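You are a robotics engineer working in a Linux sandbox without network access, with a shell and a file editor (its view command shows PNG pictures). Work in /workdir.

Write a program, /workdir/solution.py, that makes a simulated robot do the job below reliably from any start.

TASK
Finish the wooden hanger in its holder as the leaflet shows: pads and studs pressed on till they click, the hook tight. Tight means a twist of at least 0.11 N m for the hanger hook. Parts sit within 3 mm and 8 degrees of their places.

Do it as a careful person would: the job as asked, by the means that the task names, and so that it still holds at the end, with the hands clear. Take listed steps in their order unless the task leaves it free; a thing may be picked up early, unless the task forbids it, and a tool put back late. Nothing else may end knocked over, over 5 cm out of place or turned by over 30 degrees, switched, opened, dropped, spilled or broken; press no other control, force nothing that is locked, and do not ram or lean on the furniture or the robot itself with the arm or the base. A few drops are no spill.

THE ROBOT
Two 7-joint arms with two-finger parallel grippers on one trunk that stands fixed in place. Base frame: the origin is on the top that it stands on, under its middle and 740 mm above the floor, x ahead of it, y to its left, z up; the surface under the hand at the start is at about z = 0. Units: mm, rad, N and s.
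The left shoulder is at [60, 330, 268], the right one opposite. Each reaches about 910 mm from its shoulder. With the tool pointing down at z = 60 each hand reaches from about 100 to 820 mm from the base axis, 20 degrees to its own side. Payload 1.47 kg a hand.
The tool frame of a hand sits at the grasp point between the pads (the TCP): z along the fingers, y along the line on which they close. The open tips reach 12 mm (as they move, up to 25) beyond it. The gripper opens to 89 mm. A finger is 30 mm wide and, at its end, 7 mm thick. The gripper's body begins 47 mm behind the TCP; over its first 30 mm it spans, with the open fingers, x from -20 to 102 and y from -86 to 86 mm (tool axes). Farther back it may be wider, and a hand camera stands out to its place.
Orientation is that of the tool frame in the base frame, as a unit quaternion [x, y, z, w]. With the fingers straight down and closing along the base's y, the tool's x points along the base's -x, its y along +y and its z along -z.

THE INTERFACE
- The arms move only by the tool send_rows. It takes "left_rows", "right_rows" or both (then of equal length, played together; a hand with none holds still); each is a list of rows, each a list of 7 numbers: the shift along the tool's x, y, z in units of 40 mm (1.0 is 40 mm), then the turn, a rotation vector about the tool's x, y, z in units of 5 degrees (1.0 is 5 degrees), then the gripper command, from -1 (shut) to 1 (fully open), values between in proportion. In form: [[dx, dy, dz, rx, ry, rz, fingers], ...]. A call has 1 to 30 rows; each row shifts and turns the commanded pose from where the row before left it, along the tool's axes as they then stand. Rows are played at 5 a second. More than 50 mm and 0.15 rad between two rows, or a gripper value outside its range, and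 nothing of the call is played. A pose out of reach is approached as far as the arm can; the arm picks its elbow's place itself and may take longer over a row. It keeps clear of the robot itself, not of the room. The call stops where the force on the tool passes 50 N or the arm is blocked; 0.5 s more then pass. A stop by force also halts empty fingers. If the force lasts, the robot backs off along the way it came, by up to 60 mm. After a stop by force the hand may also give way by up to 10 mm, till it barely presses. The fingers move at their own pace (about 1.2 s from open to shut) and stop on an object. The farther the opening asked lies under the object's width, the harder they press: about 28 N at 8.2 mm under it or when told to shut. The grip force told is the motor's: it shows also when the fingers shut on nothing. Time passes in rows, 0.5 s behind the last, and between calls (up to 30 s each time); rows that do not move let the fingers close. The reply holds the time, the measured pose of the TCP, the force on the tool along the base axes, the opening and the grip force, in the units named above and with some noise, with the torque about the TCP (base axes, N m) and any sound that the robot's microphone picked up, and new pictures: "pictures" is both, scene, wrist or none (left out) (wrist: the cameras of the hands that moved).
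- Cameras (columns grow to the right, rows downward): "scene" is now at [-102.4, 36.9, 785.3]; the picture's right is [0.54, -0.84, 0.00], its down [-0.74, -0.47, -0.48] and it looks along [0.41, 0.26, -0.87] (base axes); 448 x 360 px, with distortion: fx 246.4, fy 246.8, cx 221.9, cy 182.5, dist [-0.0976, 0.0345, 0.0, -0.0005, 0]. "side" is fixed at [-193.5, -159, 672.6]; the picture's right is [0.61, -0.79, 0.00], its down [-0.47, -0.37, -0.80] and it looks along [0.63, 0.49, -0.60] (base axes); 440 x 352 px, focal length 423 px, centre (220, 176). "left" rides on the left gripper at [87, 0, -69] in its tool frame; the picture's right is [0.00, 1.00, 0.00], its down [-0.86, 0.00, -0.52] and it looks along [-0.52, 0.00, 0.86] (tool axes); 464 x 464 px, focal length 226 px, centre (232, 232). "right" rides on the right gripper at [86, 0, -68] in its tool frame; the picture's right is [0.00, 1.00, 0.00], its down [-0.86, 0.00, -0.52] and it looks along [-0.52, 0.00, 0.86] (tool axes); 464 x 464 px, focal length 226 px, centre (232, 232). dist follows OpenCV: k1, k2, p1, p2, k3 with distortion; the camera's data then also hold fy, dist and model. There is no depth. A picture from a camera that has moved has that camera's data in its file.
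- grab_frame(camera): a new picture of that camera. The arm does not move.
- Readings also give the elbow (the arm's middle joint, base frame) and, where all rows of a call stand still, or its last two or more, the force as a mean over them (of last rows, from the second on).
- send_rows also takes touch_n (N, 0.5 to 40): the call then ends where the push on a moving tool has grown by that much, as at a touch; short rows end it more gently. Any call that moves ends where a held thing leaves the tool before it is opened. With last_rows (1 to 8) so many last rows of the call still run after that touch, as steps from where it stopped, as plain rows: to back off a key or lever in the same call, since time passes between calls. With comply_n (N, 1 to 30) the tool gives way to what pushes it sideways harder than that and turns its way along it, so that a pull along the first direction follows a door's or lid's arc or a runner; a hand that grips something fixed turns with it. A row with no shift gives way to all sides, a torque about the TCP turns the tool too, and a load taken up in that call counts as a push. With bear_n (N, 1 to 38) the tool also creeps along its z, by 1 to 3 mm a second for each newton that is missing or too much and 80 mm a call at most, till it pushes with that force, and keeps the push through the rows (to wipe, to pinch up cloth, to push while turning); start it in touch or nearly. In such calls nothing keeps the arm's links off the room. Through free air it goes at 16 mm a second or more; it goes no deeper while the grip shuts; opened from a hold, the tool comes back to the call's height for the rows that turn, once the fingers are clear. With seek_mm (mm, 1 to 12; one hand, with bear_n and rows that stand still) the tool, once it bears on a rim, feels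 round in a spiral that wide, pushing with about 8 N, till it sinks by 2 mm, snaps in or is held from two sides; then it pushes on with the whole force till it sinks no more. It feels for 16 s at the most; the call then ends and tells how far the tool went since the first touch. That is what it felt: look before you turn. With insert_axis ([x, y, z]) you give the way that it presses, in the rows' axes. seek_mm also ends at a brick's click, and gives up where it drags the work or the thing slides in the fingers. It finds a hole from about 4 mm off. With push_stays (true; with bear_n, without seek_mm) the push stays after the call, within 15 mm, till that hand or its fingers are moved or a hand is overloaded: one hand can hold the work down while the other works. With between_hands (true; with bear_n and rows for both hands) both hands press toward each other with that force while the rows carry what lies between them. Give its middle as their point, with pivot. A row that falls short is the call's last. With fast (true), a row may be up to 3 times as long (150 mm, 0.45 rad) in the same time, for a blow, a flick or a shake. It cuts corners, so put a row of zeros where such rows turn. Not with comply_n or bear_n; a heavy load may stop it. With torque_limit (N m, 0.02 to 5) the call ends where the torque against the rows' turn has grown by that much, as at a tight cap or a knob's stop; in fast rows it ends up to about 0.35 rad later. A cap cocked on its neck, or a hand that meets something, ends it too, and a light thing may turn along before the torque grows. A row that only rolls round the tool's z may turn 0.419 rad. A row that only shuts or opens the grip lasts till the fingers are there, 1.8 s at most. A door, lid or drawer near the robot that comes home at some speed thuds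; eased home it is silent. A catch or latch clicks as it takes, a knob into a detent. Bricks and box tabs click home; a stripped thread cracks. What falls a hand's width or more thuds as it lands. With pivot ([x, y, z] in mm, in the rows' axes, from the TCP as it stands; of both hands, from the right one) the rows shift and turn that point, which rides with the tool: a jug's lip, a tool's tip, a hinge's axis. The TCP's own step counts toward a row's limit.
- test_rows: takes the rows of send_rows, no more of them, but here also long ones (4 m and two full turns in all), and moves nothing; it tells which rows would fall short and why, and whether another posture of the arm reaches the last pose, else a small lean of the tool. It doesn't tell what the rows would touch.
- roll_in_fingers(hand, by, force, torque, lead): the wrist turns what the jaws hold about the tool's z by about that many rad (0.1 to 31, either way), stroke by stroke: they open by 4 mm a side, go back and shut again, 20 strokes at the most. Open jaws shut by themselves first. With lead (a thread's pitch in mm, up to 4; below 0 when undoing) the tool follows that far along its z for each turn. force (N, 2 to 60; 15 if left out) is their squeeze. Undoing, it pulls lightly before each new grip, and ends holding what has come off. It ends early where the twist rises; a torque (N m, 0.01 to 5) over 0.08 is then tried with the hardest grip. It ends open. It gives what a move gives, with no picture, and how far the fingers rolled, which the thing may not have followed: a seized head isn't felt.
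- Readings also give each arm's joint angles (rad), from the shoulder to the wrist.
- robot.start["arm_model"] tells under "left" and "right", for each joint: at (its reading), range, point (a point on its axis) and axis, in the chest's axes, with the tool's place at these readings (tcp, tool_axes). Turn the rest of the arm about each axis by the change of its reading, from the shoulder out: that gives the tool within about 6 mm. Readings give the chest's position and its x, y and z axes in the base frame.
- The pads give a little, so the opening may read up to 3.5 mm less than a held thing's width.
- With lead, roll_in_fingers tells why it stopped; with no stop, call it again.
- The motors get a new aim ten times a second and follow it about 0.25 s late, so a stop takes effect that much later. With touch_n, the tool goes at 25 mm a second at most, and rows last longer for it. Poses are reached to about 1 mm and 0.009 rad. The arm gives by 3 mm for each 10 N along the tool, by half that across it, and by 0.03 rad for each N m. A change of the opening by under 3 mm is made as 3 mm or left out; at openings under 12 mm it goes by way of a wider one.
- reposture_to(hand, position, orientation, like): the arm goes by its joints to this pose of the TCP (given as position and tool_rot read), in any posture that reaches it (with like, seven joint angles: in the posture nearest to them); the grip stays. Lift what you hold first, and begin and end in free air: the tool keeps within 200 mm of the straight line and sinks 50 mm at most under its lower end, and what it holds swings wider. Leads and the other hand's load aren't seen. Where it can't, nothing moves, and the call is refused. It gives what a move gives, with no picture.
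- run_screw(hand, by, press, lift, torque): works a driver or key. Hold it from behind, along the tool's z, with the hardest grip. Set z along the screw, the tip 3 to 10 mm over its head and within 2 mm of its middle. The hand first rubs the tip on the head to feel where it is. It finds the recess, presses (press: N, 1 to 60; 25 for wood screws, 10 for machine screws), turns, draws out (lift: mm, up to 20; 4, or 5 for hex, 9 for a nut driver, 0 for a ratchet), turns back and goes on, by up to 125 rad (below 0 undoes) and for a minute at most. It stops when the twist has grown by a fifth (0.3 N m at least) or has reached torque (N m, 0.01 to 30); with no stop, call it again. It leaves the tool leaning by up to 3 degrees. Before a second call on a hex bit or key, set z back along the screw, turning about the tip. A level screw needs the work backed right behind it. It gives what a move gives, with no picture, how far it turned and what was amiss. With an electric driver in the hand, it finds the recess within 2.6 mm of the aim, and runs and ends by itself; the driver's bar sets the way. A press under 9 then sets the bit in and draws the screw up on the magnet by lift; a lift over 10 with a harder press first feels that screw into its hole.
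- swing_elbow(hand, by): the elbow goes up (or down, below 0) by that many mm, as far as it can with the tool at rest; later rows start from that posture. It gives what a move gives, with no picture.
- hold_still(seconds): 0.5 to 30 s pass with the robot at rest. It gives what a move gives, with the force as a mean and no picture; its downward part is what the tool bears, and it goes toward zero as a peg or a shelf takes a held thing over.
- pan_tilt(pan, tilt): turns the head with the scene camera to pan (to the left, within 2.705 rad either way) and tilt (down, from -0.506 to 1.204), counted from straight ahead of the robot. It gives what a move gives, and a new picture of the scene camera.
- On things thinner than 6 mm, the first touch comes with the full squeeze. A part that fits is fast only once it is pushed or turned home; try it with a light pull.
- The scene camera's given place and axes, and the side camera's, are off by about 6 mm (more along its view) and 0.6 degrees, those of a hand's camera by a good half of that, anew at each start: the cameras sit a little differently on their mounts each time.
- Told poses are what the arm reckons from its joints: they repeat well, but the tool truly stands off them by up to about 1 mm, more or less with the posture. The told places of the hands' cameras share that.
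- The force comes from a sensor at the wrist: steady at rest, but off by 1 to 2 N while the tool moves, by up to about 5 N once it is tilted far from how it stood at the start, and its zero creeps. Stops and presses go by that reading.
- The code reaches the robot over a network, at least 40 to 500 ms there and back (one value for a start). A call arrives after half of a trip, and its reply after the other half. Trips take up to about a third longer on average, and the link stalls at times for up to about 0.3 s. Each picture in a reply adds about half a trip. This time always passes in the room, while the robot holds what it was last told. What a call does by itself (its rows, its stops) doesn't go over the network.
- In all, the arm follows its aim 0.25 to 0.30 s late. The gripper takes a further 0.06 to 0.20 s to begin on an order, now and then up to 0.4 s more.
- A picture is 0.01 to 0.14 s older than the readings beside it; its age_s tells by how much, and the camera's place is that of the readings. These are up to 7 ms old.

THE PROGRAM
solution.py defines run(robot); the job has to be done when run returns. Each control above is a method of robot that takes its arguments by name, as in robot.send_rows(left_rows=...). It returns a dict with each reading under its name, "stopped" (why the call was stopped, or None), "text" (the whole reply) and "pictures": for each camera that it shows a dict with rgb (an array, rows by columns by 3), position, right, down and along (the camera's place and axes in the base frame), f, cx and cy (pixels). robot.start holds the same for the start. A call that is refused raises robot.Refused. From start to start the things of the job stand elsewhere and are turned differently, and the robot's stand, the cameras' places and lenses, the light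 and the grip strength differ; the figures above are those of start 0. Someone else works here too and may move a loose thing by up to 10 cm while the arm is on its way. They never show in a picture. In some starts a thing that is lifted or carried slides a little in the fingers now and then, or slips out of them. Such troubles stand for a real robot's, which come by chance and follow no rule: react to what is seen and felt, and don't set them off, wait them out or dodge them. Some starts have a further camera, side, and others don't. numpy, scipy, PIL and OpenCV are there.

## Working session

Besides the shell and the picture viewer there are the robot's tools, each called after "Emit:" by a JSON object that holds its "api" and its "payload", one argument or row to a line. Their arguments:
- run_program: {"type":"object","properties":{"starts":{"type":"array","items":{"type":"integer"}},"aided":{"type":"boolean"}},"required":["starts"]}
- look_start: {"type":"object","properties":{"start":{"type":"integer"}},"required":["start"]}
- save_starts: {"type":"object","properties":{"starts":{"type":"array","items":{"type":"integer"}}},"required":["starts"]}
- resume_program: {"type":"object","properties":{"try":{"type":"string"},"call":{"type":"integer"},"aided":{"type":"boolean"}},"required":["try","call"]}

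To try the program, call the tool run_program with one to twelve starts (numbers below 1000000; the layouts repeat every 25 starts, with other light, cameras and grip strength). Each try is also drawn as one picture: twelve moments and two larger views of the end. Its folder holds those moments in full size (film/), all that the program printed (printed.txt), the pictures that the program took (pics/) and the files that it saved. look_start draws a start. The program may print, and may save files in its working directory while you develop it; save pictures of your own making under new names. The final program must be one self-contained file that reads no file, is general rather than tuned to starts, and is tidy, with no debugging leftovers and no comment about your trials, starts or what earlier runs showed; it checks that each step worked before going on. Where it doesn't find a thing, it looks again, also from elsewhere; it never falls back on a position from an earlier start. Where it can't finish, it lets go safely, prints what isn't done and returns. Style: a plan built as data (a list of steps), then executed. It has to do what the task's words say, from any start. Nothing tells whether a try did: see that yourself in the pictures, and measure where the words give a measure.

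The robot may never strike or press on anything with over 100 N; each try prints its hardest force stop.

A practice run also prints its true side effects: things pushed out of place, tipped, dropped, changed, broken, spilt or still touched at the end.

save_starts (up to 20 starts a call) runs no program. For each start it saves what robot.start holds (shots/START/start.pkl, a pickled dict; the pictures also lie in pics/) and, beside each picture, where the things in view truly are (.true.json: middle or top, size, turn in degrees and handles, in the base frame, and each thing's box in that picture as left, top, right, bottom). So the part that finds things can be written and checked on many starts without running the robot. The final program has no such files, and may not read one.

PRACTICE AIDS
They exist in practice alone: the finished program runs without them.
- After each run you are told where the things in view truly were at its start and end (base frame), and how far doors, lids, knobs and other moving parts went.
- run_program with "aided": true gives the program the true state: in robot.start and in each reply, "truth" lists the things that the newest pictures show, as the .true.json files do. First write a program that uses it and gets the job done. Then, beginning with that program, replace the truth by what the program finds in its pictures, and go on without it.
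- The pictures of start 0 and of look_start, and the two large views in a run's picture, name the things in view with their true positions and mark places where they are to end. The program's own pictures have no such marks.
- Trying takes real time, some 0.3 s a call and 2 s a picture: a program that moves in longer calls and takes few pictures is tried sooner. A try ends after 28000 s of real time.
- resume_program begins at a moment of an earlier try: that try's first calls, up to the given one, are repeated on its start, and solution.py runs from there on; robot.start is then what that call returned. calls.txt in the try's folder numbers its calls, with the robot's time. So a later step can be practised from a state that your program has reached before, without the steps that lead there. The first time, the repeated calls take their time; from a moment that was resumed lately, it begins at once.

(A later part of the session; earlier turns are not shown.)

```bash
cd /workdir && cat src/65_vision.py
```

```text
# ---------------------------------------------------------------- pictures

def blurred(image, sigma):
    return cv2.GaussianBlur(np.asarray(image, np.float32), (0, 0), sigma)


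def grown(mask, pixels):
    disc = cv2.getStructuringElement(cv2.MORPH_ELLIPSE, (2 * pixels + 1, 2 * pixels + 1))
    return cv2.dilate(mask.astype(np.uint8), disc) > 0


def shrunk(mask, pixels):
    return ~grown(~mask, pixels)


def sample(image, pixels):
    return cv2.remap(np.asarray(image, np.float32), pixels.astype(np.float32), None, cv2.INTER_LINEAR)


class View:
    """A picture of a hand's camera. The mount, which the camera's views share, corrects its told pose."""

    def __init__(self, picture, tool, opening, mount):
        axes = np.c_[picture["right"], picture["down"], picture["along"]]
        self.told = pose(picture["position"], Rotation.from_matrix(axes).as_rotvec())
        self.mount, self.tool, self.opening = mount, tool, opening
        self.focal, self.centre = picture["f"], np.array([picture["cx"], picture["cy"]]) - 0.5
        self.size = np.array(picture["rgb"].shape[1::-1])
        red, green, blue = np.moveaxis(np.log(blurred(picture["rgb"], 0.5) + 4), 2, 0)
        self.tones = np.dstack([red - green, green - blue, (red + green + blue) / 3])
        self.unhidden = ~self.mask(hand_shape(opening), tool, 4)
        self.world, self.plain, self.scores = None, None, {}

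    @property
    def pose(self):
        return self.told @ self.mount

    @property
    def eye(self):
        return self.pose[:3, 3]

    def pixels(self, local):
        return local[..., :2] / np.maximum(local[..., 2:], 1) * self.focal + self.centre

    def project(self, points):
        return self.pixels(apply(inverse(self.pose), points))

    def scale(self, point):
        """Pixels to the mm at this point."""
        return self.focal / max(apply(inverse(self.pose), [point])[0, 2], 40)

    def rays(self, pixels):
        return np.concatenate([(pixels - self.centre) / self.focal, np.ones_like(pixels[..., :1])], -1)

    def on_level(self, pixels, z=0.0):
        """Where the rays of these pixels meet a level plane."""
        rays = self.rays(pixels) @ self.pose[:3, :3].T
        return self.eye + rays * (z - self.eye[2]) / np.minimum(rays[..., 2:], -0.01)

    def draw(self, shape, frame, corner, size, fineness=1):
        """The shape's silhouette in a window of the picture, from 0 to 1."""
        canvas = np.zeros((size[1] * fineness, size[0] * fineness), np.uint8)
        to_camera = inverse(self.pose) @ frame
        for solid in shape:
            local = apply(to_camera, solid.corners)
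            ahead = local[:, 2] > 15
            if not ahead.all():
                front, back = local[ahead][:, None], local[~ahead]
                cuts = front + (back - front) * (front[..., 2:] - 15) / (front[..., 2:] - back[:, 2:])
                local = np.vstack([local[ahead], cuts.reshape(-1, 3)])
            if len(local):
                outline = ((self.pixels(local) - corner + 0.5) * fineness - 0.5) * 8
                cv2.fillConvexPoly(canvas, cv2.convexHull(np.rint(outline).astype(np.int32)), 255, shift=3)
        return cv2.resize(canvas, tuple(size), interpolation=cv2.INTER_AREA) / np.float32(255)

    def mask(self, shape, frame=np.eye(4), margin=1):
        return grown(self.draw(shape, frame, (0, 0), self.size) > 0, margin)

    def sort_colours(self, world):
        """Scores each pixel for the colours of the job's things, as they differ from the table's wood.

        The parts stand out where the background is plain: the table, the holder or the hanger.
        """
        pixels = np.dstack(np.meshgrid(*map(np.arange, self.size))).astype(float)
        table = on_grid(world.table, self.on_level(pixels)) & ~self.mask(world.robot_solids + world.leaflet_solids)
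        hanger = self.mask(world.hanger_solids)
        self.world, self.plain = world, self.unhidden & (table | shrunk(hanger, 4))
        bare = self.plain & ~hanger
        wood = np.median(self.tones[bare if bare.sum() > 2000 else self.unhidden], axis=0)
        red, yellow, light = np.moveaxis(self.tones - wood, 2, 0)
        warmth, rosiness = red + yellow, red - 0.7 * yellow
        woody = (np.abs(blurred(rosiness, 1)) < 0.05) & (np.abs(blurred(warmth, 1)) < 0.17) & (light > -0.6)
        # Glare pales the wood, so paleness counts from that of the wood close by. It pales the dark holder, too.
        nearest = ndimage.distance_transform_edt(~shrunk(bare, 3), return_distances=False, return_indices=True)
        level = np.clip(128 + 250 * warmth[tuple(nearest)], 0, 255).astype(np.uint8)
        paleness = ((cv2.medianBlur(level, 2 * int(12000 / max(self.eye[2], 100)) + 1) - 128.0) / 250 - warmth) / 0.28
        paleness *= np.where(hanger, np.clip((light + 0.55) / 0.4, 0, 1) * (paleness > 0), 1)
        paleness = np.minimum(paleness, 2 - np.abs(rosiness) / 0.08)
        # Chrome that mirrors the table shows only by its sparkle.
        sparkle = blurred(np.abs(light - cv2.medianBlur(np.clip(150 + 100 * light, 0, 255).astype(np.uint8), 21) / 100 + 1.5), 0.8)
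        scores = {"wood": woody, "pink": rosiness / 0.5, "yellow": (yellow - 2.2 * np.maximum(red, 0)) / 0.8, "pale": paleness,
                  "chrome": np.maximum(paleness, shrunk(bare, 2) * sparkle / 0.45), "paper": (warmth < -0.15) & (light > 0),
                  "brown": (warmth > 0.2) | ((light < -0.35) & (warmth > -0.3))}
        self.scores = {colour: np.clip(score, -0.2, 1).astype(np.float32) for colour, score in scores.items()}


def table_map(views, colour, z=0.0, screens=()):
    """The share of the views that show this colour over each cell of the table."""
    votes, voters = 0, 0.2
    for view in views:
        pixels = view.project(GRID + z * UP)
        seen = sample(view.unhidden & ~view.mask(screens), pixels)
        votes, voters = votes + seen * sample(view.scores[colour], pixels), voters + seen
    return votes / voters


def best_placement(layers, yaws, allowed):
    """The frame at which rectangles (xs, ys) collect the highest sum of means of their maps, and that sum."""
    offsets = GRID[:101, :101] - GRID[50, 50]
    best = -np.inf, None
    for yaw in yaws:
        x, y, _ = np.moveaxis(apply(flat_pose(0, 0, -yaw), offsets), 2, 0)
        total = 0
        for values, xs, ys in layers:
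            inside = np.clip(np.min([x - xs[0], xs[1] - x, y - ys[0], ys[1] - y], axis=0) / CELL + 0.5, 0, 1)
            total = total + cv2.filter2D(values, -1, inside / inside.sum())
        cell = np.unravel_index(np.where(allowed, total, -np.inf).argmax(), total.shape)
        if total[cell] > best[0]:
            best = total[cell], flat_pose(*GRID[cell][:2], yaw)
    return best[::-1]


# ---------------------------------------------------------------- finding the hanger, the leaflet and the table

EDGE_ROUNDING = 1.0         # the rounded edges of the wood look this much lower than sharp ones


def find_hanger(views):
    brown, wood = table_map(views, "brown", 12), table_map(views, "wood", 12)
    layers = [(brown - wood, (-160, 160), (-35, 35))] + [((wood - brown) / 4, xs, ys) for xs, ys in (
        ((-160, 160), (-60, -35)), ((-160, 160), (35, 50)), ((-190, -160), (-35, 35)), ((160, 190), (-35, 35)))]
    frame, merit = best_placement(layers, np.arange(-180, 0, 2) * DEG, True)
    return frame if merit > 0.8 else None


def find_leaflet(views, world):
    paper, wood = (table_map(views, colour, screens=world.screens()) for colour in ("paper", "wood"))
    layers = [(paper - wood, (-210, 210), (0, 25)), ((wood - paper) / 2, (-210, 210), (-20, 0)),
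              ((wood - paper) / 8, (-240, -210), (0, 25)), ((wood - paper) / 8, (210, 240), (0, 25))]
    behind = apply(inverse(world.hanger), GRID)[..., 1] > 30
    frame, merit = best_placement(layers, azimuth(world.hanger[:, 0]) + np.arange(-36, 36, 1.0) * DEG, behind)
    return frame if merit > 0.8 else None


def find_table(views, world):
    """The wood that the holder stands on, with the gaps filled that small things leave in it."""
    under_holder = world.hanger_solids[len(BOARD + PINS)].distance(GRID) < 15
    wood = (table_map(views, "wood", screens=world.screens()) > 0.45) | under_holder
    patches = ndimage.label(grown(shrunk(wood, 1), 1))[0]
    return np.pad(shrunk(grown(patches == np.median(patches[under_holder]), 8), 9)[1:-1, 1:-1], 1)


def visible_edges(view, frame, screens):
    """Points on the hanger's edges that show in the view (hanger's frame), and the way across each in the picture."""
    eye = apply(inverse(frame), [view.eye])[0]
    segments = []
    for solid in HANGER:
        rim = solid.corners[cv2.convexHull(view.project(apply(frame, solid.corners)).astype(np.float32), returnPoints=False)[:, 0]]
        segments += zip(rim, np.roll(rim, 1, axis=0)) if solid in PINS else solid.creases
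    counts = [int(np.linalg.norm(end - start) / 3) + 1 for start, end in segments]
    points = np.vstack([start + (np.arange(n)[:, None] + 0.5) / n * (end - start) for (start, end), n in zip(segments, counts)])
    steps = np.repeat([(end - start) / n for (start, end), n in zip(segments, counts)], counts, axis=0)
    aside = 0.4 * unit(np.cross(steps, points - eye))
    (left, left_normals), (right, right_normals) = (cast(HANGER, eye, unit(points + side * aside - eye)) for side in (-1, 1))
    shown = np.minimum(left, right) > np.linalg.norm(points - eye, axis=1) - 3
    shown &= (np.maximum(left, right) > np.minimum(left, right) + 5) | ((left_normals * right_normals).sum(1) < 0.82)
    pixels = view.project(apply(frame, points))
    shown &= sample(view.unhidden & ~view.mask(screens, margin=4), pixels[None])[0] > 0.99
    shown &= ((pixels > 8) & (pixels < view.size - 9)).all(1)
    along = view.project(apply(frame, points + steps)) - pixels
    points[:, 2] -= EDGE_ROUNDING * (points[:, 2] > 1)
    return points[shown], (along[:, ::-1] * (1, -1))[shown]


def fit_hanger(views, frame, screens, leeway, widths):
    """Lays the hanger's edges on those in the views, catching them from ever fewer pixels (widths) away.

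    The leeway says how far the frame (x, y, yaw) and the camera's mount (shift, turn) may be expected
    to change. Corrects the mount and returns the frame.
    """
    mount, offsets, leeway = views[0].mount, np.arange(-9, 9.1, 0.5), np.array(leeway)
    total = np.zeros(9)

    def seen(view, points, change):
        camera = view.pose @ pose(change[3:6], change[6:])
        return view.pixels(apply(inverse(camera) @ frame @ flat_pose(*change[:3]), points))

    for width in widths:
        slopes, strengths, lengths = [np.zeros((0, 9))], [np.zeros((0, len(offsets)))], [[]]
        for view in views:
            points, across = visible_edges(view, frame, screens)
            if len(points):
                pixels = seen(view, points, np.zeros(9))
                slopes.append(np.array([((seen(view, points, nudge / 100) - pixels) * unit(across)).sum(1) * 100
                                        for nudge in np.diag(leeway)]).T)
                tones = sample(view.tones * (1.5, 1.5, 1), pixels[:, None] + offsets[:, None] * unit(across)[:, None])
                strength = (np.gradient(tones, axis=1) ** 2).sum(2)
                strengths.append(strength / (strength.sum(1, keepdims=True) + 0.01))
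                lengths.append(np.linalg.norm(across, axis=1))
        slopes, strengths, lengths = np.vstack(slopes), np.vstack(strengths), np.concatenate(lengths)
        change = np.zeros(9)
        for _ in range(15):
            pull = strengths * np.exp(-0.5 * ((offsets - (slopes @ change)[:, None]) / width) ** 2) * lengths[:, None] / 10
            change = np.linalg.solve(slopes.T @ (pull.sum(1)[:, None] * slopes) + np.eye(9), slopes.T @ pull @ offsets - total)
        total += change
        change *= leeway
        frame = frame @ flat_pose(*change[:3])
        mount[:] = mount @ pose(change[3:6], change[6:])
    return frame


# ---------------------------------------------------------------- finding the parts

class Patch:
    """A window of a view round a point, with the scores for one colour, less what hides any of the given corners."""

    def __init__(self, view, valid, colour, point, radius, corners):
        self.view, self.scale = view, min(view.scale(point), 2.5)
        half = int(radius * self.scale * 1.25) + 4
        self.corner, self.size = np.rint(view.project([point])[0]) - half, (2 * half + 1, 2 * half + 1)
        pixels = self.corner + np.dstack(np.meshgrid(*map(np.arange, self.size)))
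        hiding = [solid for solid in view.world.hanger_solids if (solid.cast(view.eye, corners - view.eye)[0] < 0.98).any()]
        self.valid = (sample(valid, pixels) > 0.5) & ~grown(view.draw(hiding, np.eye(4), self.corner, self.size) > 0, 1)
        self.score = sample(view.scores[colour], pixels) * self.valid

    def draw(self, shape, frame, shift=0):
        return blurred(self.view.draw(shape, frame, self.corner - shift, self.size, 3), 1)

    def shading(self, shape, frame, shift):
        """How well the light and shade inside the silhouette go with the ways that the shape faces, from 0 to 1."""
        inside = (self.view.draw(shape, frame, self.corner - shift, self.size, 3) > 0.99) & self.valid
        core = shrunk(inside, 1)
        if core.sum() < 30:
            return 0.0
        pixels = self.corner + np.argwhere(inside)[:, ::-1]
        camera = inverse(frame) @ self.view.pose
        facing = np.zeros((*inside.shape, 3))
        facing[inside] = cast(shape, camera[:3, 3], self.view.rays(pixels - shift) @ camera[:3, :3].T)[1]
        basis = np.c_[blurred(facing, 1)[core], blurred(inside, 1)[core], np.ones(core.sum())]
        light = sample(self.view.tones[..., 2], pixels[None])[0, core[inside]]
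        misfit = light - basis @ np.linalg.lstsq(basis, light, rcond=None)[0]
        return 1 - (misfit.var() + 4e-4) / (light.var() + 4e-4)


def fit_silhouette(shape, posed, patches, nudges, rounds=6):
    """Finds the change for which posed(change) lays the shape's silhouette on the patches' scores.

    Each view may be off a little by itself. Returns the change with the support: the correlation of
    silhouette and scores, less where the shape is faint, mostly hidden or shaded unlike itself.
    """
    count, shifts = len(nudges), np.zeros((len(patches), 2))
    change, unknowns = np.zeros(count), count + shifts.size
    stiffness = np.r_[[0.3] * count, np.repeat([1 / np.sqrt(patch.scale) for patch in patches], 2)]
    for turn in range(rounds + 1):
        slopes, errors = [np.diag(stiffness)], [-stiffness * np.r_[np.zeros(count), shifts.ravel()]]
        matches, weights = np.zeros((2, len(patches)))
        for k, (patch, shift) in enumerate(zip(patches, shifts)):
            drawn = patch.draw(shape, posed(change), shift)
            near = grown(drawn > 0.2, int(2 + 3 * patch.scale)) & patch.valid
            if drawn[near].sum() < 0.3 * drawn.sum() + 3:
                continue
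            model, score = drawn[near] - drawn[near].mean(), patch.score[near] - patch.score[near].mean()
            gain = max(model @ score / (model @ model + 1e-6), 0)
            matches[k] = gain * np.linalg.norm(model) / (np.linalg.norm(score) + 1e-6) * min(1, gain / 0.3)
            weights[k] = (drawn[near].sum() / drawn.sum()) ** 2 * np.sqrt(patch.scale)
            slope = np.zeros((unknowns, near.sum()))
            slope[:count] = [(patch.draw(shape, posed(change + nudge), shift)
                              - patch.draw(shape, posed(change - nudge), shift))[near] / 2 for nudge in np.diag(nudges)]
            slope[count + 2 * k:][:2] = -np.array(np.gradient(drawn))[::-1, near]
            slopes.append(gain * (slope.T - slope.mean(1)))
            errors.append(score - gain * model)
        weights /= weights.sum() + 0.12
        step = np.clip(np.linalg.lstsq(np.vstack(slopes), np.concatenate(errors), rcond=None)[0], -4, 4)
        if turn == rounds or np.abs(step).max() < 0.1 or matches @ weights < min(0.1 + 0.1 * turn, 0.3):
            break
        change += step[:count] * nudges
        shifts += step[count:].reshape(-1, 2)
    shadings = np.array([patch.shading(shape, posed(change), shift) if match else 0
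                         for patch, shift, match in zip(patches, shifts, matches)])
    return change, (matches * (0.9 + 0.1 * shadings)) @ weights


def rough_guesses(kind, patch):
    """For each way to rest, the places where the part best matches the patch."""
    guesses = []
    for rest, lie in kind.rests.items():
        resting = Part(kind, rest, np.eye(4))
        shape, height, turns = kind.on_table(rest), resting.middle[2], resting.symmetry
        centre = patch.corner + patch.size[0] // 2
        reach = patch.size[0] // 4
        matches = []
        for yaw in np.arange(0, 360 / turns, 15) * DEG:
            drawn = patch.draw(shape, flat_pose(*patch.view.on_level(centre, height)[:2], yaw) @ lie)
            near = grown(drawn > 0.2, int(2 + 4 * patch.scale))
            model = np.float32(near * (drawn - drawn.sum() / max(near.sum(), 1)))
            _, match, _, at = cv2.minMaxLoc(cv2.matchTemplate(np.pad(patch.score, reach), model, cv2.TM_CCORR))
            matches.append((match / (np.linalg.norm(model) + 1), yaw, patch.view.on_level(centre + at - reach, height)))
        for before, (match, yaw, point), after in zip(matches[-1:] + matches, matches, matches[1:] + matches):
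            if match >= max(before[0], after[0]):
                guesses.append(Part(kind, rest, flat_pose(*point[:2], yaw), match))
    guesses = sorted(filter(patch.view.world.lets_hang, guesses), key=lambda guess: -guess.support)
    return [guess for k, guess in enumerate(guesses) if guess.support >= 0.7 * guesses[0].support
            and sum(better.rest == guess.rest for better in guesses[:k]) < 3]


def blobs(view, valid, colour):
    """The area, the centre and the extent of each blob of this colour, in pixels. The higher level stands out of glare."""
    for level in (0.25, 0.65):
        coloured = grown(valid & (blurred(view.scores[colour] * valid, 0.7) > level), 1)
        _, _, stats, centres = cv2.connectedComponentsWithStats(coloured.astype(np.uint8))
        yield from zip(stats[1:, 4], centres[1:], stats[1:, 2:4].max(1))


def refine(part, views, valids):
    """Moves the part to where it best matches the valid pixels of the views."""
    kind, place, lie, world = part.kind, part.place, part.kind.rests[part.rest], views[0].world
    patches = [Patch(*seen, kind.colour, part.middle, kind.radius, part.corners[::3]) for seen in zip(views, valids)]
    patches = sorted(patches, key=lambda patch: -patch.valid.mean() ** 2 * patch.scale)[:5]
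    change, part.support = fit_silhouette(kind.on_table(part.rest), lambda change: place @ flat_pose(*change) @ lie,
                                          [patch for patch in patches if patch.valid.any()], (0.7, 0.7, 1 / kind.radius))
    part.place = place @ flat_pose(*change)
    if not world.lets_hang(part) or any(solid.distance(part.corners + 3 * UP).min() < -5 for solid in world.hanger_solids):
        part.support = 0.0
    return part


def find_parts(kind, views, others, near=None):
    """The parts of this kind that the views show beside the others, the best supported first."""
    hiding = [solid for other in others for solid in placed(other.kind.shape, other.pose)]
    valids = [view.plain & ~view.mask(hiding, margin=3) for view in views]
    leads = []
    for view, valid in zip(views, valids):
        for area, centre, extent in blobs(view, valid, kind.colour):
            point = view.on_level(centre, 10 if near is None else near[2])
            if 0.45 < extent / view.scale(point) / kind.radius < 7 and (near is None or np.linalg.norm(point - near) < kind.radius + 15):
                leads.append((area, view, valid, centre, point))
    found, tried = [], []
    for _, view, valid, centre, point in sorted(leads, key=lambda lead: -lead[0]):
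        if sum(part.support for part in found
               if np.linalg.norm(view.project([part.middle])[0] - centre) < 0.6 * kind.radius * view.scale(point)) < 1.3:
            guesses = rough_guesses(kind, Patch(view, valid, kind.colour, point, 1.3 * kind.radius, np.array([point + 30 * UP])))
            tried += [refine(guess, views, valids) for guess in guesses]
            found += sorted(guesses, key=lambda part: -part.support)[:1]
    found.sort(key=lambda part: -part.support)
    for part in found:
        part.doubtful = any(part.overlaps(rival) and not part.lies_like(rival) and rival.support > part.support - 0.008 for rival in tried)
    return [part for k, part in enumerate(found) if not any(part.overlaps(better) for better in found[:k])]
```

```bash
cd /workdir && cat src/70_eyes.py src/80_job.py
```

```text
# ---------------------------------------------------------------- looking with a hand's camera

# The order in which a survey picks out the parts, with the support needed. The hook's nut looks much like a stud.
SEARCH_ORDER = [(PAD, 0.5), (RING, 0.5), (STUD, 0.78), (HOOK, 0.5), (STUD, 0.62)]
# Radius, bearing, yaw and pitch (degrees) of the stances from which the table is surveyed.
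SURVEY = [(270, 85, 0, -8), (270, 40, 0, -12), (270, -5, 0, -12), (270, -50, 0, -12),
          (290, -45, -110, 5), (250, 0, -160, 0), (280, 45, 110, 5)]
MOUNT_LEEWAY = [3] * 3 + [0.01] * 3


class Eyes:
    def __init__(self, arm, world):
        self.arm, self.world, self.mount = arm, world, np.eye(4)
        self.lens = apply(inverse(arm.tool), [arm.reading["pictures"][arm.side]["position"]])[0]
        self.surveys = 0

    def shoot(self):
        self.arm.rest(1, pictures="wrist")
        view = View(self.arm.reading["pictures"][self.arm.side], self.arm.tool, self.arm.opening, self.mount)
        view.sort_colours(self.world)
        return view

    def look_at(self, point, distance, unlike=(), yaw=None):
        """A view of the point from a clear place near by: from another side than other views, or with this yaw of the tool."""
        arm, space = self.arm, Space(self.arm.chain, self.world)
        choices = np.array(list(itertools.product(np.array(ALL_ROUND) * DEG, np.array((-15, 0, 15, 30)) * DEG, (1, 1.3, 1.7, 2.2))))
        sight = np.array([-np.sin(20 * DEG), 0, np.cos(20 * DEG)])
        tools = np.array([tool_pose(point, way, pitch) @ pose(-self.lens - far * distance * sight) for way, pitch, far in choices])
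        eyes = apply(tools, [self.lens])[:, 0]
        rays = unit(eyes - point)
        costs = arm.chain.effort(arm.aim, tools) + 3 * choices[:, 2]
        for aside in (10 * heading(way * np.pi / 2) for way in range(4)):
            costs += 1.5 * (cast(self.world.screens(), point + aside, rays)[0] < choices[:, 2] * distance)
        for view in unlike:
            costs += 12 * np.maximum(0, rays @ unit(view.eye - point) - np.cos(45 * DEG))
        if yaw is not None:
            costs += 4 * np.abs(wrap(choices[:, 0] - yaw)) + 2 * np.abs(choices[:, 1])
        cover = hand_balls(WIDE_OPEN)
        costs[(space.ease(tools, cover) < 0.8) | (space.hand_gaps(moved(tools, -25 * UP), cover).min(1) < 5)] = np.inf
        for index in [index for index in np.argsort(costs)[:12:3] if np.isfinite(costs[index])]:
            try:
                arm.travel(tools[index], space)
            except NoWay:
                continue
            return self.shoot()
        raise Trouble("found no place to look from")

    def survey(self):
        """Views from high above; each survey takes them from other places."""
        swerve = (0, 14, -14, 7, -7)[self.surveys % 5]
        self.surveys += 1
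        views = []
        for radius, bearing, yaw, pitch in SURVEY:
            stance = np.array([radius + 2 * swerve, (bearing + swerve) * DEG, SAFE_HEIGHT, yaw * DEG, pitch * DEG])
            try:
                self.arm.travel(self.arm.chain.tools(stance), Space(self.arm.chain, self.world))
            except NoWay:
                continue
            if not views:
                self.arm.fingers(WIDE_OPEN)
            views.append(self.shoot())
        if not views:
            raise Trouble("could not survey the table")
        return views

    def hanger_views(self):
        hanger = self.world.hanger
        yaws = azimuth(hanger[:, 0]) + np.array([2, 1, 0, -1]) * np.pi / 2
        return [self.look_at(hanger[:3, 3] + 140 * UP + 15 * heading(yaw), 150, yaw=yaw) for yaw in yaws]

    def learn_table(self):
        """Finds the hanger, the leaflet, the bare table and the parts, and corrects the camera's mount."""
        world, views = self.world, self.survey()
        leeway = [10, 10, 0.05] + MOUNT_LEEWAY
        frame = find_hanger(views)
        if frame is None:
            raise Trouble("the hanger was not found")
        world.set_hanger(fit_hanger(views, frame, world.robot_solids, leeway, (4, 2.5, 1.5, 1)))
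        leaflet = find_leaflet(views, world)
        if leaflet is None:
            raise Trouble("the leaflet was not found")
        world.set_leaflet(leaflet)
        world.set_table(find_table(views, world))
        views += self.hanger_views()
        world.set_hanger(fit_hanger(views, world.hanger, world.robot_solids + world.leaflet_solids, leeway, (3, 2, 1.2, 1)))
        if not self.gather_parts(views):
            self.gather_parts(views + self.survey())

    def gather_parts(self, views):
        """Replaces what is known of the loose parts by what these views show; tells whether they show all."""
        world = self.world
        for view in views:
            view.sort_colours(world)
        world.parts = [part for part in world.parts if part.fitted]
        for kind, least in SEARCH_ORDER:
            if world.missing(kind):
                world.parts += [part for part in find_parts(kind, views, world.parts) if part.support > least][:world.missing(kind)]
        return not any(world.missing(kind) for kind, _ in SEARCH_ORDER)

    def sighting(self, part, views, near=None):
        """A part like this one that the views show beside the other parts, near a point or round about; or None."""
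        found = find_parts(part.kind, views, [other for other in self.world.parts if other is not part], near)
        least = part.kind.sure * (0.9 if len(views) == 1 else 1)
        return next((seen for seen in found if seen.support > least and np.linalg.norm(seen.middle - part.middle) < 250), None)

    def find_again(self, part, views, near=None):
        """Moves the part to its sighting; tells whether there is one."""
        seen = self.sighting(part, views, near)
        if seen:
            part.rest, part.place, part.support, part.doubtful = seen.rest, seen.place, seen.support, seen.doubtful
        return seen is not None

    def examine(self, part):
        """Takes close views of the part's place until they leave no doubt how it lies; tells whether it is there.

        Glare can hide it from one side, so one view that does not show it is left out.
        """
        blind = []
        while len(blind) < 2:
            if len(part.views) >= 2:
                there = self.find_again(part, part.views, part.middle)
                if not (there and part.doubtful and len(part.views) < 4):
                    return there
            view = self.look_at(part.middle, 165 + part.kind.height / 2, unlike=part.views + blind)
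            (part.views if self.sighting(part, [view], part.middle) else blind).append(view)
        part.views += blind
        return False

    def study(self, part):
        """Finds how the part lies. If it has gone, looks round for it."""
        for attempts_left in (2, 1, 0):
            if self.examine(part):
                return
            views, part.views = part.views, []
            if not (attempts_left and (self.find_again(part, views[-1:])
                                       or self.find_again(part, [self.look_at(part.middle, 340, unlike=views)]))):
                break
        self.world.parts.remove(part)
        raise Trouble(f"the {part.kind.name} is not where it was")

    def confirm(self, part):
        """A last look before gripping: whether the part still lies as it did."""
        before, view = replace(part), self.shoot()
        patch = Patch(view, view.plain, part.kind.colour, part.middle, part.kind.radius, part.corners)
        drawn = patch.draw(part.kind.shape, part.pose)
        shown = (drawn * patch.valid).sum()
        gone = shown > 0.3 * drawn.sum() and (drawn * patch.score).sum() < 0.2 * shown
        part.views = part.views[-3:] + [view]
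        if gone or not self.find_again(part, part.views, part.middle) or np.linalg.norm((part.place - before.place)[:2, 3]) > 2.5:
            part.views = [view]
            return False
        part.place = part.turned_like(before.place)
        return part.lies_like(before, 10 * DEG)

# ---------------------------------------------------------------- moving parts

class Hand:
    """An arm with its planner; the fitting arm also uses its camera."""

    def __init__(self, arm, fitter, world, parking):
        self.arm, self.world, self.parking = arm, world, arm.chain.tools(np.array(parking))
        self.eyes = Eyes(arm, world) if arm is fitter else None
        self.planner = Planner(arm.chain, fitter.chain, world)
        self.load = None        # the move under way while a part is in the fingers

    def space(self, *without):
        return Space(self.arm.chain, self.world, without)

    def park(self):
        self.arm.travel(self.parking, self.space())

    def take(self, move):
        """Picks the part up and carries it to just above its target."""
        arm, part, grip = self.arm, move.part, move.grip
        arm.fingers(grip.opening)
        self.planner.failures.append(grip)
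        arm.travel(move.pick, self.space(), hover=HOVER)
        if self.eyes and not self.eyes.confirm(part):
            raise Trouble(f"the {part.kind.name} does not lie as it seemed to")
        part.views = []
        self.lower(move.pick, force=5)
        if arm.tool[2, 3] > move.pick[2, 3] + 3:
            arm.lift(HOVER)
            raise Trouble(f"the fingers met something on their way to the {part.kind.name}")
        arm.fingers(0)
        width = arm.opening
        if abs(width - grip.width) > grip.slack:
            arm.fingers(grip.opening)
            arm.lift(HOVER)
            raise Trouble(f"the fingers closed to {width} mm on the {part.kind.name}")
        self.load, arm.held = move, width
        arm.lift(HOVER)
        self.carry()
        self.planner.failures.remove(grip)

    def lower(self, goal, force):
        """Goes down to a pose from above it; tells whether a touch stopped it."""
        arm = self.arm
        arm.glide(moved(goal, (arm.aim[2, 3] - goal[2, 3]) * UP))
        return (arm.aim[2, 3] > goal[2, 3] + 20 and arm.line(moved(goal, 16 * UP), step=4, touch_n=force)
                or arm.line(goal, step=1.5, touch_n=force))

    def carry(self):
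        move = self.load
        self.arm.travel(move.drop, self.space(move.part), loaded_balls(move.part, move.grip), HOVER)

    def put_down(self):
        """Sets the load on the table, from above its target."""
        arm, move = self.arm, self.load
        self.lower(moved(move.drop, -2 * UP), force=2.5)
        arm.glide(moved(arm.tool, 0.5 * UP))
        move.part.stops.append(move.target[:3, 3])
        self.let_go()

    def let_go(self):
        move, self.load = self.load, None
        move.part.place, move.part.rest = move.target, move.grip.rest_after
        self.arm.fingers(release_opening(move.part.kind, move.grip))
        self.arm.lift(HOVER)

    def unload(self):
        """Returns a load that did not get to its target to where it was taken from, unless it has slipped out."""
        part, grip = self.load.part, self.load.grip
        if self.arm.held:
            self.load = Move(part, replace(grip, purpose=SHIFT, rest_after=part.rest, tool_after=grip.tool), part.place)
            self.carry()
            self.put_down()
        else:
            part.place, self.load = flat_pose(*(self.arm.tool + part.place)[:2, 3] / 2, 0), None

    def retire(self):
        """Sets down what is still in the fingers right where it is, and moves away."""
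        if self.arm.held:
            self.lower(moved(self.arm.aim, (20 - self.arm.aim[2, 3]) * UP), force=2.5)
            self.let_go()
        self.park()


# ---------------------------------------------------------------- fitting parts

def set_on(hand, rim, feel):
    """Lowers the load onto its pin. If it lands on the pin's rim, that high above home, feels for the hole with that force."""
    arm, name, seat = hand.arm, hand.load.part.kind.name, hand.load.drop
    if abs(arm.opening - arm.held) > 2:
        raise Trouble(f"the {name} has turned in the fingers")
    hand.lower(moved(seat, -3 * UP), force=2.5)
    for width in (4, 5, 6):
        if not min(rim) - 2.5 < arm.tool[2, 3] - seat[2, 3] < max(rim) + 3.5:
            break
        arm.rest(3, bear_n=feel, seek_mm=width)
    height = arm.tool[2, 3] - seat[2, 3]
    if height > min(rim) - 2.5:
        arm.lift(HOVER)
        raise Trouble(f"the {name} stopped {height:.1f} mm above home")


def feel_top(hand, move):
    """Lowers the fingertips onto a part that was let go on the hanger; tells how far above home it sits."""
    arm, part = hand.arm, move.part
    top = moved(move.drop, (move.target[2, 3] + part.kind.height + tip_reach(arm.asked) - move.drop[2, 3]) * UP)
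    if not hand.lower(moved(top, -4 * UP), force=3):
        arm.lift(HOVER)
        part.place = flat_pose(*top[:2, 3], 0)
        raise Trouble(f"the {part.kind.name} is not on its pin")
    return arm.tool[2, 3] - top[2, 3]


def press_on(hand):
    """Sets a stud or a pad on its pin and presses on it with the shut fingers till it clicks."""
    arm, move, kind, clicks = hand.arm, hand.load, hand.load.part.kind, hand.arm.clicks
    set_on(hand, rim=(8.5, 11.5) if kind is PAD else (8.5,), feel=8)
    hand.let_go()
    arm.fingers(0)
    for _ in range(3):
        if arm.clicks == clicks:
            feel_top(hand, move)
            arm.press((10, 18, 25, 31, 37, 42, 43))
    arm.lift(HOVER)
    if arm.clicks == clicks:
        raise Failure(f"the {kind.name} does not click")


def slip_on(hand):
    """Slips the ring over the thread and the post, and makes sure with a finger on either side that it is down."""
    arm, move = hand.arm, hand.load
    set_on(hand, rim=(16, 28), feel=5)
    arm.line(moved(arm.tool, -14 * UP), step=1.2, touch_n=2.5)
    hand.let_go()
    arm.fingers(14)
    if feel_top(hand, move) > 2:
        arm.press((6, 10))
    height = feel_top(hand, move)
    arm.lift(HOVER)
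    if height > 2.5:
        raise Failure(f"the size ring sticks {height:.1f} mm above home")


TIGHT = 0.2                 # N m: safely over the 0.11 asked
THREAD_TURNS = 4            # it is 1 mm a turn; the hook seats after whole turns from where it was set on
TIGHTENING_ANGLE = 10 * DEG  # from seated to tight
STROKE_END = -130 * DEG     # the wrist's yaw, counted as in a stance


def regrip_hook(arm, hold):
    """Lets go of the hook's loop and takes it in this pose or half a turn from it, whichever leaves room for a stroke."""
    arm.fingers(64)
    start, end = arm.chain.stances(arm.aim), arm.chain.stances(hold)
    end[3] = STROKE_END + 100 * DEG + (end[3] - STROKE_END - 100 * DEG) % np.pi
    arm.play(arm.chain.tools(np.linspace(start, end, 16)[1:]))
    arm.glide(arm.chain.tools(end))
    arm.fingers(0)
    arm.held = 2.0


def is_on_thread(arm):
    """Whether the load is held from both sides."""
    middle, stops = arm.aim, []
    for side in (-1, 1):
        stops.append(arm.line(middle @ pose((0, 7 * side, 0)), step=1.2, touch_n=2.5))
        arm.line(middle)
    return all(stops)


def tighten(arm, unloaded, plane):
    """Turns the hook on in small steps until it is tight and in the hanger's plane; tells whether it came tight."""
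    for _ in range(14):
        arm.play([arm.aim @ pose(turn=(0, 0, 1.5 * DEG))] * 5)
        twist = arm.read("ft_torque")[2] - unloaded
        if twist >= (TIGHT if turn_to_plane(arm.tool, plane) < 0.5 * DEG else 2 * TIGHT):
            return True
    return twist >= TIGHT


def turn_to_plane(tool, plane):
    """How much further the loop in the fingers has to be turned to lie in the plane."""
    return wrap(2 * (azimuth(tool[:, 0]) - azimuth(plane[:, 0]))) / 2


def screw_on(hand):
    """Sets the hook on the thread and turns it by its loop, half a turn at a time, until it is tight."""
    arm, hanger = hand.arm, hand.world.hanger
    set_on(hand, rim=(10.5, 12), feel=5)
    if not is_on_thread(arm):
        arm.lift(HOVER)
        raise Trouble("the hook went down beside the thread")
    hold, to_go = moved(hand.load.drop, THREAD_TURNS * UP), 2 * np.pi * THREAD_TURNS
    while to_go > -3 * np.pi:
        regrip_hook(arm, hold)
        arm.rest(3)
        start, unloaded, yaw = arm.aim, arm.read("ft_torque")[2], arm.chain.stances(arm.aim)[3]
        angles = [0.0]
        while angles[-1] < yaw - STROKE_END - 5 * DEG:
            angles.append(angles[-1] + (2 if abs(to_go - angles[-1]) < 25 * DEG else 10) * DEG)
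        stopped = arm.play([start @ pose((0, 0, angle / (2 * np.pi)), (0, 0, angle)) for angle in angles], torque_limit=0.1)
        if stopped and tighten(arm, unloaded, hanger):
            break
        to_go -= yaw - arm.chain.stances(arm.aim)[3]
        # A hand that turns beside the thread's axis is pulled toward it.
        pull = arm.read("wrist_force") * (1, 1, 0)
        hold = moved(arm.aim, unit(pull) * np.clip(0.2 * (np.linalg.norm(pull) - 1), 0, 1))
    else:
        hand.let_go()
        raise Failure("the hook does not come tight")
    askew = abs(turn_to_plane(arm.tool, hanger)) / DEG
    hand.let_go()
    if to_go > 3 * np.pi or askew > 8:
        raise Failure(f"the hook came tight {askew:.0f} degrees off its place, with up to {to_go / (2 * np.pi):.1f} turns to go")


# ---------------------------------------------------------------- the plan

@dataclass(frozen=True)
class Step:
    title: str
    kind: Kind
    home: np.ndarray        # in the hanger's frame
    fit: Callable


PLAN = [
    Step("press on the left stud", STUD, pose((-67, 0, 78)), press_on),
    Step("press on the right stud", STUD, pose((67, 0, 78)), press_on),
    Step("press on the left pad", PAD, pose((-124, 0, 38)), press_on),
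    Step("press on the right pad", PAD, pose((124, 0, 38)), press_on),
    Step("slip the size ring over the post", RING, pose((0, 0, 110)), slip_on),
    Step("screw the hook tight", HOOK, pose((0, 0, 126), (0, 0, TIGHTENING_ANGLE)), screw_on),
]
MOVES_PER_STEP = 16


class Job:
    """The left hand does the work; the right one only shifts parts that the left cannot get at."""

    def __init__(self, robot):
        left, right = Arm(robot, "left"), Arm(robot, "right")
        self.world = World(left.chain.foot, right.chain.foot, mast=robot.start["pictures"]["scene"]["position"])
        self.worker = Hand(left, left, self.world, parking=(480, 100 * DEG, SAFE_HEIGHT + 70, 0, 0))
        self.helper = Hand(right, left, self.world, parking=(300, -20 * DEG, SAFE_HEIGHT, 110 * DEG, 0))
        self.latest = None      # the part that was handled last

    def prepare(self):
        self.helper.park()
        for attempts_left in (2, 1, 0):
            try:
                return self.worker.eyes.learn_table()
            except Trouble:
                if not attempts_left:
                    raise

    def loose(self, kind, home):
        """The loose parts of this kind: the one under way first, then the nearest."""
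        parts = [part for part in self.world.parts if part.kind is kind and not part.fitted]
        return sorted(parts, key=lambda part: (part is not self.latest, np.linalg.norm(part.middle - home[:3, 3])))

    def choose(self, step):
        """The hand and the move that bring the step nearer."""
        worker, helper, home = self.worker, self.helper, self.world.hanger @ step.home
        if not self.loose(step.kind, home):
            worker.eyes.gather_parts(worker.eyes.survey())
        for part in self.loose(step.kind, home):
            worker.eyes.study(part)
            move = worker.planner.next_move(part, worker.arm.aim, home) or worker.planner.clearing_move(part, worker.arm.aim)
            if move:
                if move.part is not part:
                    worker.eyes.study(move.part)
                return worker, move
            move = helper.planner.next_move(part, helper.arm.aim)
            if move:
                return helper, move
            part.views = part.views[-1:]
        for hand in (worker, helper):
            hand.arm.chain.missed.clear()
        raise Trouble(f"found no {step.kind.name} that the fingers can get at")

    def do(self, step):
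        for _ in range(MOVES_PER_STEP):
            try:
                self.unload()
                hand, move = self.choose(step)
                if hand is self.helper:
                    self.make_room()
                self.latest = move.part
                hand.take(move)
                if move.grip.purpose == FIT:
                    step.fit(hand)
                    move.part.fitted = True
                    return
                hand.put_down()
            except Trouble as trouble:
                print(f"{step.title}: {trouble}")
        raise Failure(f"could not {step.title}")

    def make_room(self):
        """Parks the worker, with the bulge of its shoulder turned away from the helper."""
        self.worker.park()
        self.worker.arm.reposture(self.worker.parking, twist=1.3)

    def unload(self):
        """Puts back what the hands still hold, and gets the helper out of the way."""
        for hand in (self.helper, self.worker):
            if hand.load:
                hand.unload()
        if np.linalg.norm((self.helper.arm.tool - self.helper.parking)[:3, 3]) > 20:
            self.helper.park()
            self.worker.arm.reposture(self.worker.arm.aim)
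            for part in self.world.parts:
                part.views = []


def run(robot):
    job, steps = Job(robot), list(PLAN)
    try:
        job.prepare()
        while steps:
            job.do(steps[0])
            steps.pop(0)
    except (Trouble, Failure, robot.Refused) as trouble:
        print(f"Stopped: {trouble}")
    for tidy_up in (job.unload, job.helper.retire, job.worker.retire):
        try:
            tidy_up()
        except (Trouble, robot.Refused) as trouble:
            print(f"While clearing the hands: {trouble}")
    print("Not done: " + "; ".join(step.title for step in steps) if steps else "The hanger is finished.")
```

```bash
cd /workdir && cat dev.py snaps.py why.py sm.py t3.py ed.py; ls runs/032_start45 | head -80; cat runs/032_start45/printed.txt | cut -c1-200 | tail -30
```

```text
# ======================= development wrapper (not part of the final program)
import pickle,time,traceback
np.set_printoptions(suppress=True,linewidth=220,precision=1)
_log=[None]; _n=[0]; _job=[None]
def L(*a): print(*a,file=_log[0],flush=True)
_print=print
def print(*a,**k):
    if 'file' in k: _print(*a,**k)
    else: L('!!',*a)
def _fp(T): return np.r_[T[:2,3],azimuth(T[:,0])/DEG]
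def _d(c,t): s=c.stances(t); return f'r{s[0]:.0f}b{s[1]/DEG:.0f}z{s[2]:.0f}y{s[3]/DEG:.0f}p{s[4]/DEG:.0f}'
def _wrap(cls,name,after=None,before=None):
    f=getattr(cls,name)
    def g(self,*a,**k):
        if before: before(self,*a,**k)
        r=f(self,*a,**k)
        if after: after(self,r,*a,**k)
        return r
    setattr(cls,name,g)
def _tr(arm,kind,near):
    T=[t for t in arm.reading.get('truth',[]) if t['name'].split()[-1]==kind.name.split()[-1]]
    t=min(T,key=lambda t:np.linalg.norm(t['centre']-near),default=None)
    return (t['centre'],t['yaw'],t['tilt']) if t else ''
def _shot(self,view):
    j=_job[0]; w=self.world; ld=j.worker.load or j.helper.load; view.n=_n[0]
    pickle.dump(dict(self.arm.reading,mount=self.mount.copy(),hanger=w.hanger,table=np.packbits(w.table),leaf=[s.corners for s in w.leaflet_solids],parts=[(p.kind.name,p.rest,p.place,p.fitted) for p in w.parts],
        load=ld and (ld.part.kind.name,ld.part.rest,ld.grip.tool,ld.drop)),open(f'snap{_n[0]:03d}.pkl','wb')); _n[0]+=1
    if ld: L('  held',view.n,self.arm.tool[:3,3],self.arm.opening,_tr(self.arm,ld.part.kind,self.arm.tool[:3,3]))
_wrap(Eyes,'shoot',_shot)
_wrap(Eyes,'learn_table',lambda s,r:(L('hanger',_fp(s.world.hanger),[(t['centre'],t['yaw']) for t in s.arm.reading.get('truth',[]) if 'wooden' in t['name']],'mount',s.mount[:3,3],(turn_between(np.eye(4),s.mount)/DEG).round(2).tolist())))
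_wrap(Eyes,'gather_parts',lambda s,r,v:L('parts',[x.n for x in v],*[f'{p.kind.name} {p.rest} {_fp(p.place).round()} {p.support:.2f};' for p in s.world.parts if not p.fitted]))
_wrap(Eyes,'find_again',lambda s,r,p,v,near=None:L(' see',[x.n for x in v],r,p.kind.name,p.rest,_fp(p.place),round(p.support,2),'?'*int(p.doubtful),_tr(s.arm,p.kind,p.middle)))
_wrap(Eyes,'sighting',lambda s,r,p,v,near=None:r or len(v)>1 or near is None or L(' see',[v[0].n],'False blind',_tr(s.arm,p.kind,p.middle)))
_wrap(Hand,'take',before=lambda s,m:L(f't={s.arm.reading["time_s"]}',s.arm.side,['FIT','TURN','SHIFT'][m.grip.purpose],m.part.kind.name,_d(s.arm.chain,m.pick),'w',m.grip.width,m.grip.opening,'->',_d(s.arm.chain,m.drop),_fp(m.target)))
def _played(s,r,poses,pictures='none',**o):
    R=s.reading; ld=_job[0].worker.load; fit=ld and ld.grip.purpose==FIT; touch='force on the tool changed' in str(r)
    if 'out of reach' in R['text']: L('   REACH',_d(s.chain,poses[-1]),s.read('joint angles'))
    if touch and (ld and not fit and abs((s.tool-ld.drop)[2,3])<2.5 or o.get('touch_n')==3): return
    if r or 'bear_n' in o or 'heard' in R or ('torque_limit' in o and np.linalg.norm(s.read('wrist_force'))>2):
        L('   ',*[k[:4]+str(round(v,1)) for k,v in o.items()],(s.tool-ld.drop)[:3,3]@_job[0].world.hanger[:3,:3] if ld else s.tool[:3,3],'F',s.read('wrist_force'),'o',s.opening,R.get('heard',''),'' if touch else str(r or '').split('):')[-1][:16])
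def _wrapf(name,after):
    f=globals()[name]
    def g(*a,**k):
        r=f(*a,**k); after(r,*a,**k); return r
    globals()[name]=g
_wrapf('feel_top',lambda r,*a:L('    top',round(r,1)))
_wrapf('tighten',lambda r,arm,u,pl:L('    TIGHT',r,round(arm.read('ft_torque')[2]-u,3),round(turn_to_plane(arm.tool,pl)/DEG,1)))
_wrap(Arm,'play',_played)
def _reaches(s,r,poses):
    if not r:
        o=poses[:-1][::-(len(poses) // 29 + 1)][::-1] + poses[-1:]; t=s.robot.test_rows(**s.rows(o))["text"]; t=t[t.index('(row ')+5:]
        L('  short',s.side,_d(s.chain,o[int(t.split(':')[0])-1]),'of',len(o),t[:90],'goal',_d(s.chain,o[-1]))
_wrap(Arm,'reaches',_reaches)
def _re(s,r):
    sw=s.chain.elbow_swing(s.read('joint angles')[None])[0]/DEG
    if max(sw,s._sw)>55: L('  elbow',f'{s._sw:.0f}>{sw:.0f}',_d(s.chain,s.aim),s.reading[s.side+'_joint angles'])
_wrap(Arm,'raise_elbow',_re,lambda s:setattr(s,'_sw',s.chain.elbow_swing(s.read('joint angles')[None])[0]/DEG))
_wrap(Arm,'reposture',lambda s,r,g,twist=0:L('  reposture',s.side,r,_d(s.chain,g)))
_wrap(Hand,'carry',lambda s,r:s.eyes.shoot() if s.load.grip.purpose==FIT else None)
_wrap(Hand,'unload',before=lambda s:s.arm.held or L('  slip at',s.arm.tool[:3,3],_d(s.arm.chain,s.arm.tool)))
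_wrap(Job,'prepare',before=lambda s:_job.__setitem__(0,s))
_run=run
def run(robot):
    _log[0]=open('log.txt','w'); t=time.process_time()
    try: _run(robot)
    except Exception: L(traceback.format_exc()); raise
    L('cpu',round(time.process_time()-t))
from lib import *
def fp(T): return np.r_[T[:2,3],azimuth(T[:,0])/DEG]
KN={k.name:k for k in (STUD,PAD,RING,HOOK)}
def rundir(n): return sorted(glob.glob(f'/workdir/runs/{n}*'))[0] if isinstance(n,str) else sorted(glob.glob(f'/workdir/runs/{n:03d}_*'))[0]
def snap(run,i): return pickle.load(open(f'{rundir(run)}/snap{i:03d}.pkl','rb'))
def leaf_frame(C):
    a,b=sorted(C[np.abs(C[:,2]-2)<0.1],key=lambda p:-p[1]); return flat_pose(*(a+b)[:2]/2,azimuth(b-a))
def world_of(r):
    w=World(np.array([60,330,0.]),np.array([60,-330,0.]),(-101,45))
    if r['hanger'] is not None:
        w.set_hanger(r['hanger']); w.set_leaflet(leaf_frame(r['leaf'][0])) if r['leaf'] else 0
        w.set_table(np.unpackbits(r['table'])[:w.table.size].reshape(w.table.shape)>0)
    w.parts=[Part(KN[n],rest,pl,fitted=f) for n,rest,pl,f in r['parts']]
    return w
def view_of(r,w=None,mount=None):
    side=list(r['pictures'])[0]
    T=pose(r[side+'_position'],Rotation.from_quat(r[side+'_tool_rot']).as_rotvec())
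    v=View(r['pictures'][side],T,r[side+'_opening'],r['mount'].copy() if mount is None else mount); v.rgb=r['pictures'][side]['rgb']; v.r=r
    w=w or world_of(r); v.sort_colours(w); return v
def crop(v,point,rad,size=300,draw=(),img=None):
    c=v.project([point])[0]; h=rad*v.scale(point); k=size/(2*h)
    M=np.array([[k,0,size/2-k*c[0]],[0,k,size/2-k*c[1]]])
    im=cv2.warpAffine(v.rgb if img is None else img,M,(size,size),flags=cv2.INTER_CUBIC)
    if im.ndim==2: im=np.dstack([np.clip(im*200+50,0,255).astype('u1')]*3)
    im=np.ascontiguousarray(im)
    for n,(shape,frame) in enumerate(draw):
        m=np.zeros((size,size),'u1')
        for s in shape:
            P=v.project(apply(frame,s.corners))@M[:,:2].T+M[:,2]
            cv2.fillConvexPoly(m,cv2.convexHull(np.rint(P).astype('i4')),255)
        cv2.drawContours(im,cv2.findContours(m,cv2.RETR_LIST,cv2.CHAIN_APPROX_NONE)[0],-1,[(255,0,0),(0,90,255),(0,200,0)][n%3],1)
    return im
from plantest import *
def why(C,w,part,least=-3):
  for side,c in zip('LR',C):
    sp=Space(c,w,[part]); out=[]
    for g in part.kind.grips[part.rest]:
        t=(part.place@g.tool)[None]; cover=np.vstack([hand_balls(g.opening),hand_balls(g.width)])
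        hg=sp.hand_gaps(t,cover).min()
        if hg<least: continue
        a,reached=c.postures(t); s=c.stances(t[0])
        slack=(np.minimum(a-c.low,c.high-a)[:,:6]-JOINT_MARGINS)[0]
        out.append((-hg-20*reached[0],f'{side} w{g.width} o{g.opening} {desc(c,t[0])} hand {hg:.1f} {reached[0]} arm {sp.arm_gaps(a).min():.0f} j{slack.argmin()+1} {slack.min():.2f} w{a[0,5]:.2f} sw{c.elbow_swing(a)[0]/DEG:.0f} {sp.ease(t,cover)}'))
    for o in sorted(out)[:6]: print(o[1])
if __name__=='__main__':
    C,w=make(10); why(C,w,[p for p in w.parts if p.kind is STUD][0])
import sys,glob,re
for d in sorted(glob.glob(f'/workdir/runs/{sys.argv[1]}*'),key=lambda d:int(d.split('start')[1])):
    o=[]
    for l in open(d+'/log.txt'):
        w=l.split() or ['']; v=re.findall(r'\[([^\]]*)\]',l)
        if l.startswith('parts'): o.append('<'+' '.join(x.strip(';')[2:] for x in re.findall(r'0\.\d\d;',l))+'>')
        elif l.startswith('t='): o.append('|'+('R' if w[1]=='right' else '')+w[2][0]+w[3][:2])
        elif l.startswith(' see'):
            if 'False' in l: o.append('x')
            elif '?' in l: o.append('?')
        elif l.startswith('!!'): o.append('!'+l.split(':')[-1].strip()[4:32].replace(' ','_'))
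        elif w[0].startswith('bear'): o.append('s('+','.join(v[0].split())+')')
        elif 'snap' in w: o.append('c'+v[1].split()[2].split('.')[0])
        elif w[0]=='TIGHT': o.append(' '.join(w))
        elif w[0] in('REACH','elbow','short','reposture','cpu','Traceback'): o.append(' '.join(w[:2]))
        elif w[0].startswith('torq') and 'torque' not in l: o.append('F('+','.join(v[1].split())+')')
    print(d.split('start')[1]+':',' '.join(o).replace(' |','|'))
from snaps import *
ims=[];ims2=[]
for i in (27,28,29,30,31,32):
    r=snap('022_start9',i); w=world_of(r); v=view_of(r,w)
    t=min([t for t in r['truth'] if 'stud' in t['name']],key=lambda t:np.hypot(t['centre'][0]-241,t['centre'][1]-125)); c=np.array(t['centre'],float)
    oth=[p for p in w.parts if np.linalg.norm(p.middle-c)>20]
    f=find_parts(STUD,[v],oth,c); print(i,t['centre'],t['tilt'],[(p.rest,fp(p.place).round(1).tolist(),round(p.support,2)) for p in f[:2]])
    ims.append(crop(v,c,45,200)); ims2.append(crop(v,c,45,200,img=v.scores['pale']*v.plain-0.25*~v.plain))
from PIL import Image
Image.fromarray(np.vstack([np.hstack(ims),np.hstack(ims2)])).save('v/a.png')
def sub(f,a,b):
    import glob
    f=glob.glob(f'/workdir/src/{f}*')[0] if f[0].isdigit() else f
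    s=open(f).read(); assert s.count(a)==1,(f,a,s.count(a)); open(f,'w').write(s.replace(a,b))
calls.txt
film
film.png
log.txt
pics
printed.txt
snap000.pkl
snap001.pkl
snap002.pkl
snap003.pkl
snap004.pkl
snap005.pkl
snap006.pkl
snap007.pkl
snap008.pkl
snap009.pkl
snap010.pkl
snap011.pkl
snap012.pkl
snap013.pkl
snap014.pkl
snap015.pkl
snap016.pkl
snap017.pkl
snap018.pkl
snap019.pkl
snap020.pkl
snap021.pkl
snap022.pkl
snap023.pkl
snap024.pkl
snap025.pkl
snap026.pkl
snap027.pkl
snap028.pkl
snap029.pkl
snap030.pkl
snap031.pkl
snap032.pkl
snap033.pkl
snap034.pkl
snap035.pkl
snap036.pkl
snap037.pkl
snap038.pkl
snap039.pkl
snap040.pkl
snap041.pkl
snap042.pkl
snap043.pkl
snap044.pkl
snap045.pkl
snap046.pkl
snap047.pkl
snap048.pkl
snap049.pkl
snap050.pkl
snap051.pkl
snap052.pkl
snap053.pkl
snap054.pkl
snap055.pkl
snap056.pkl
snap057.pkl
snap058.pkl
snap059.pkl
snap060.pkl
snap061.pkl
snap062.pkl
snap063.pkl
snap064.pkl
snap065.pkl
snap066.pkl
snap067.pkl
snap068.pkl
snap069.pkl
snap070.pkl
snap071.pkl
snap072.pkl
snap073.pkl
```

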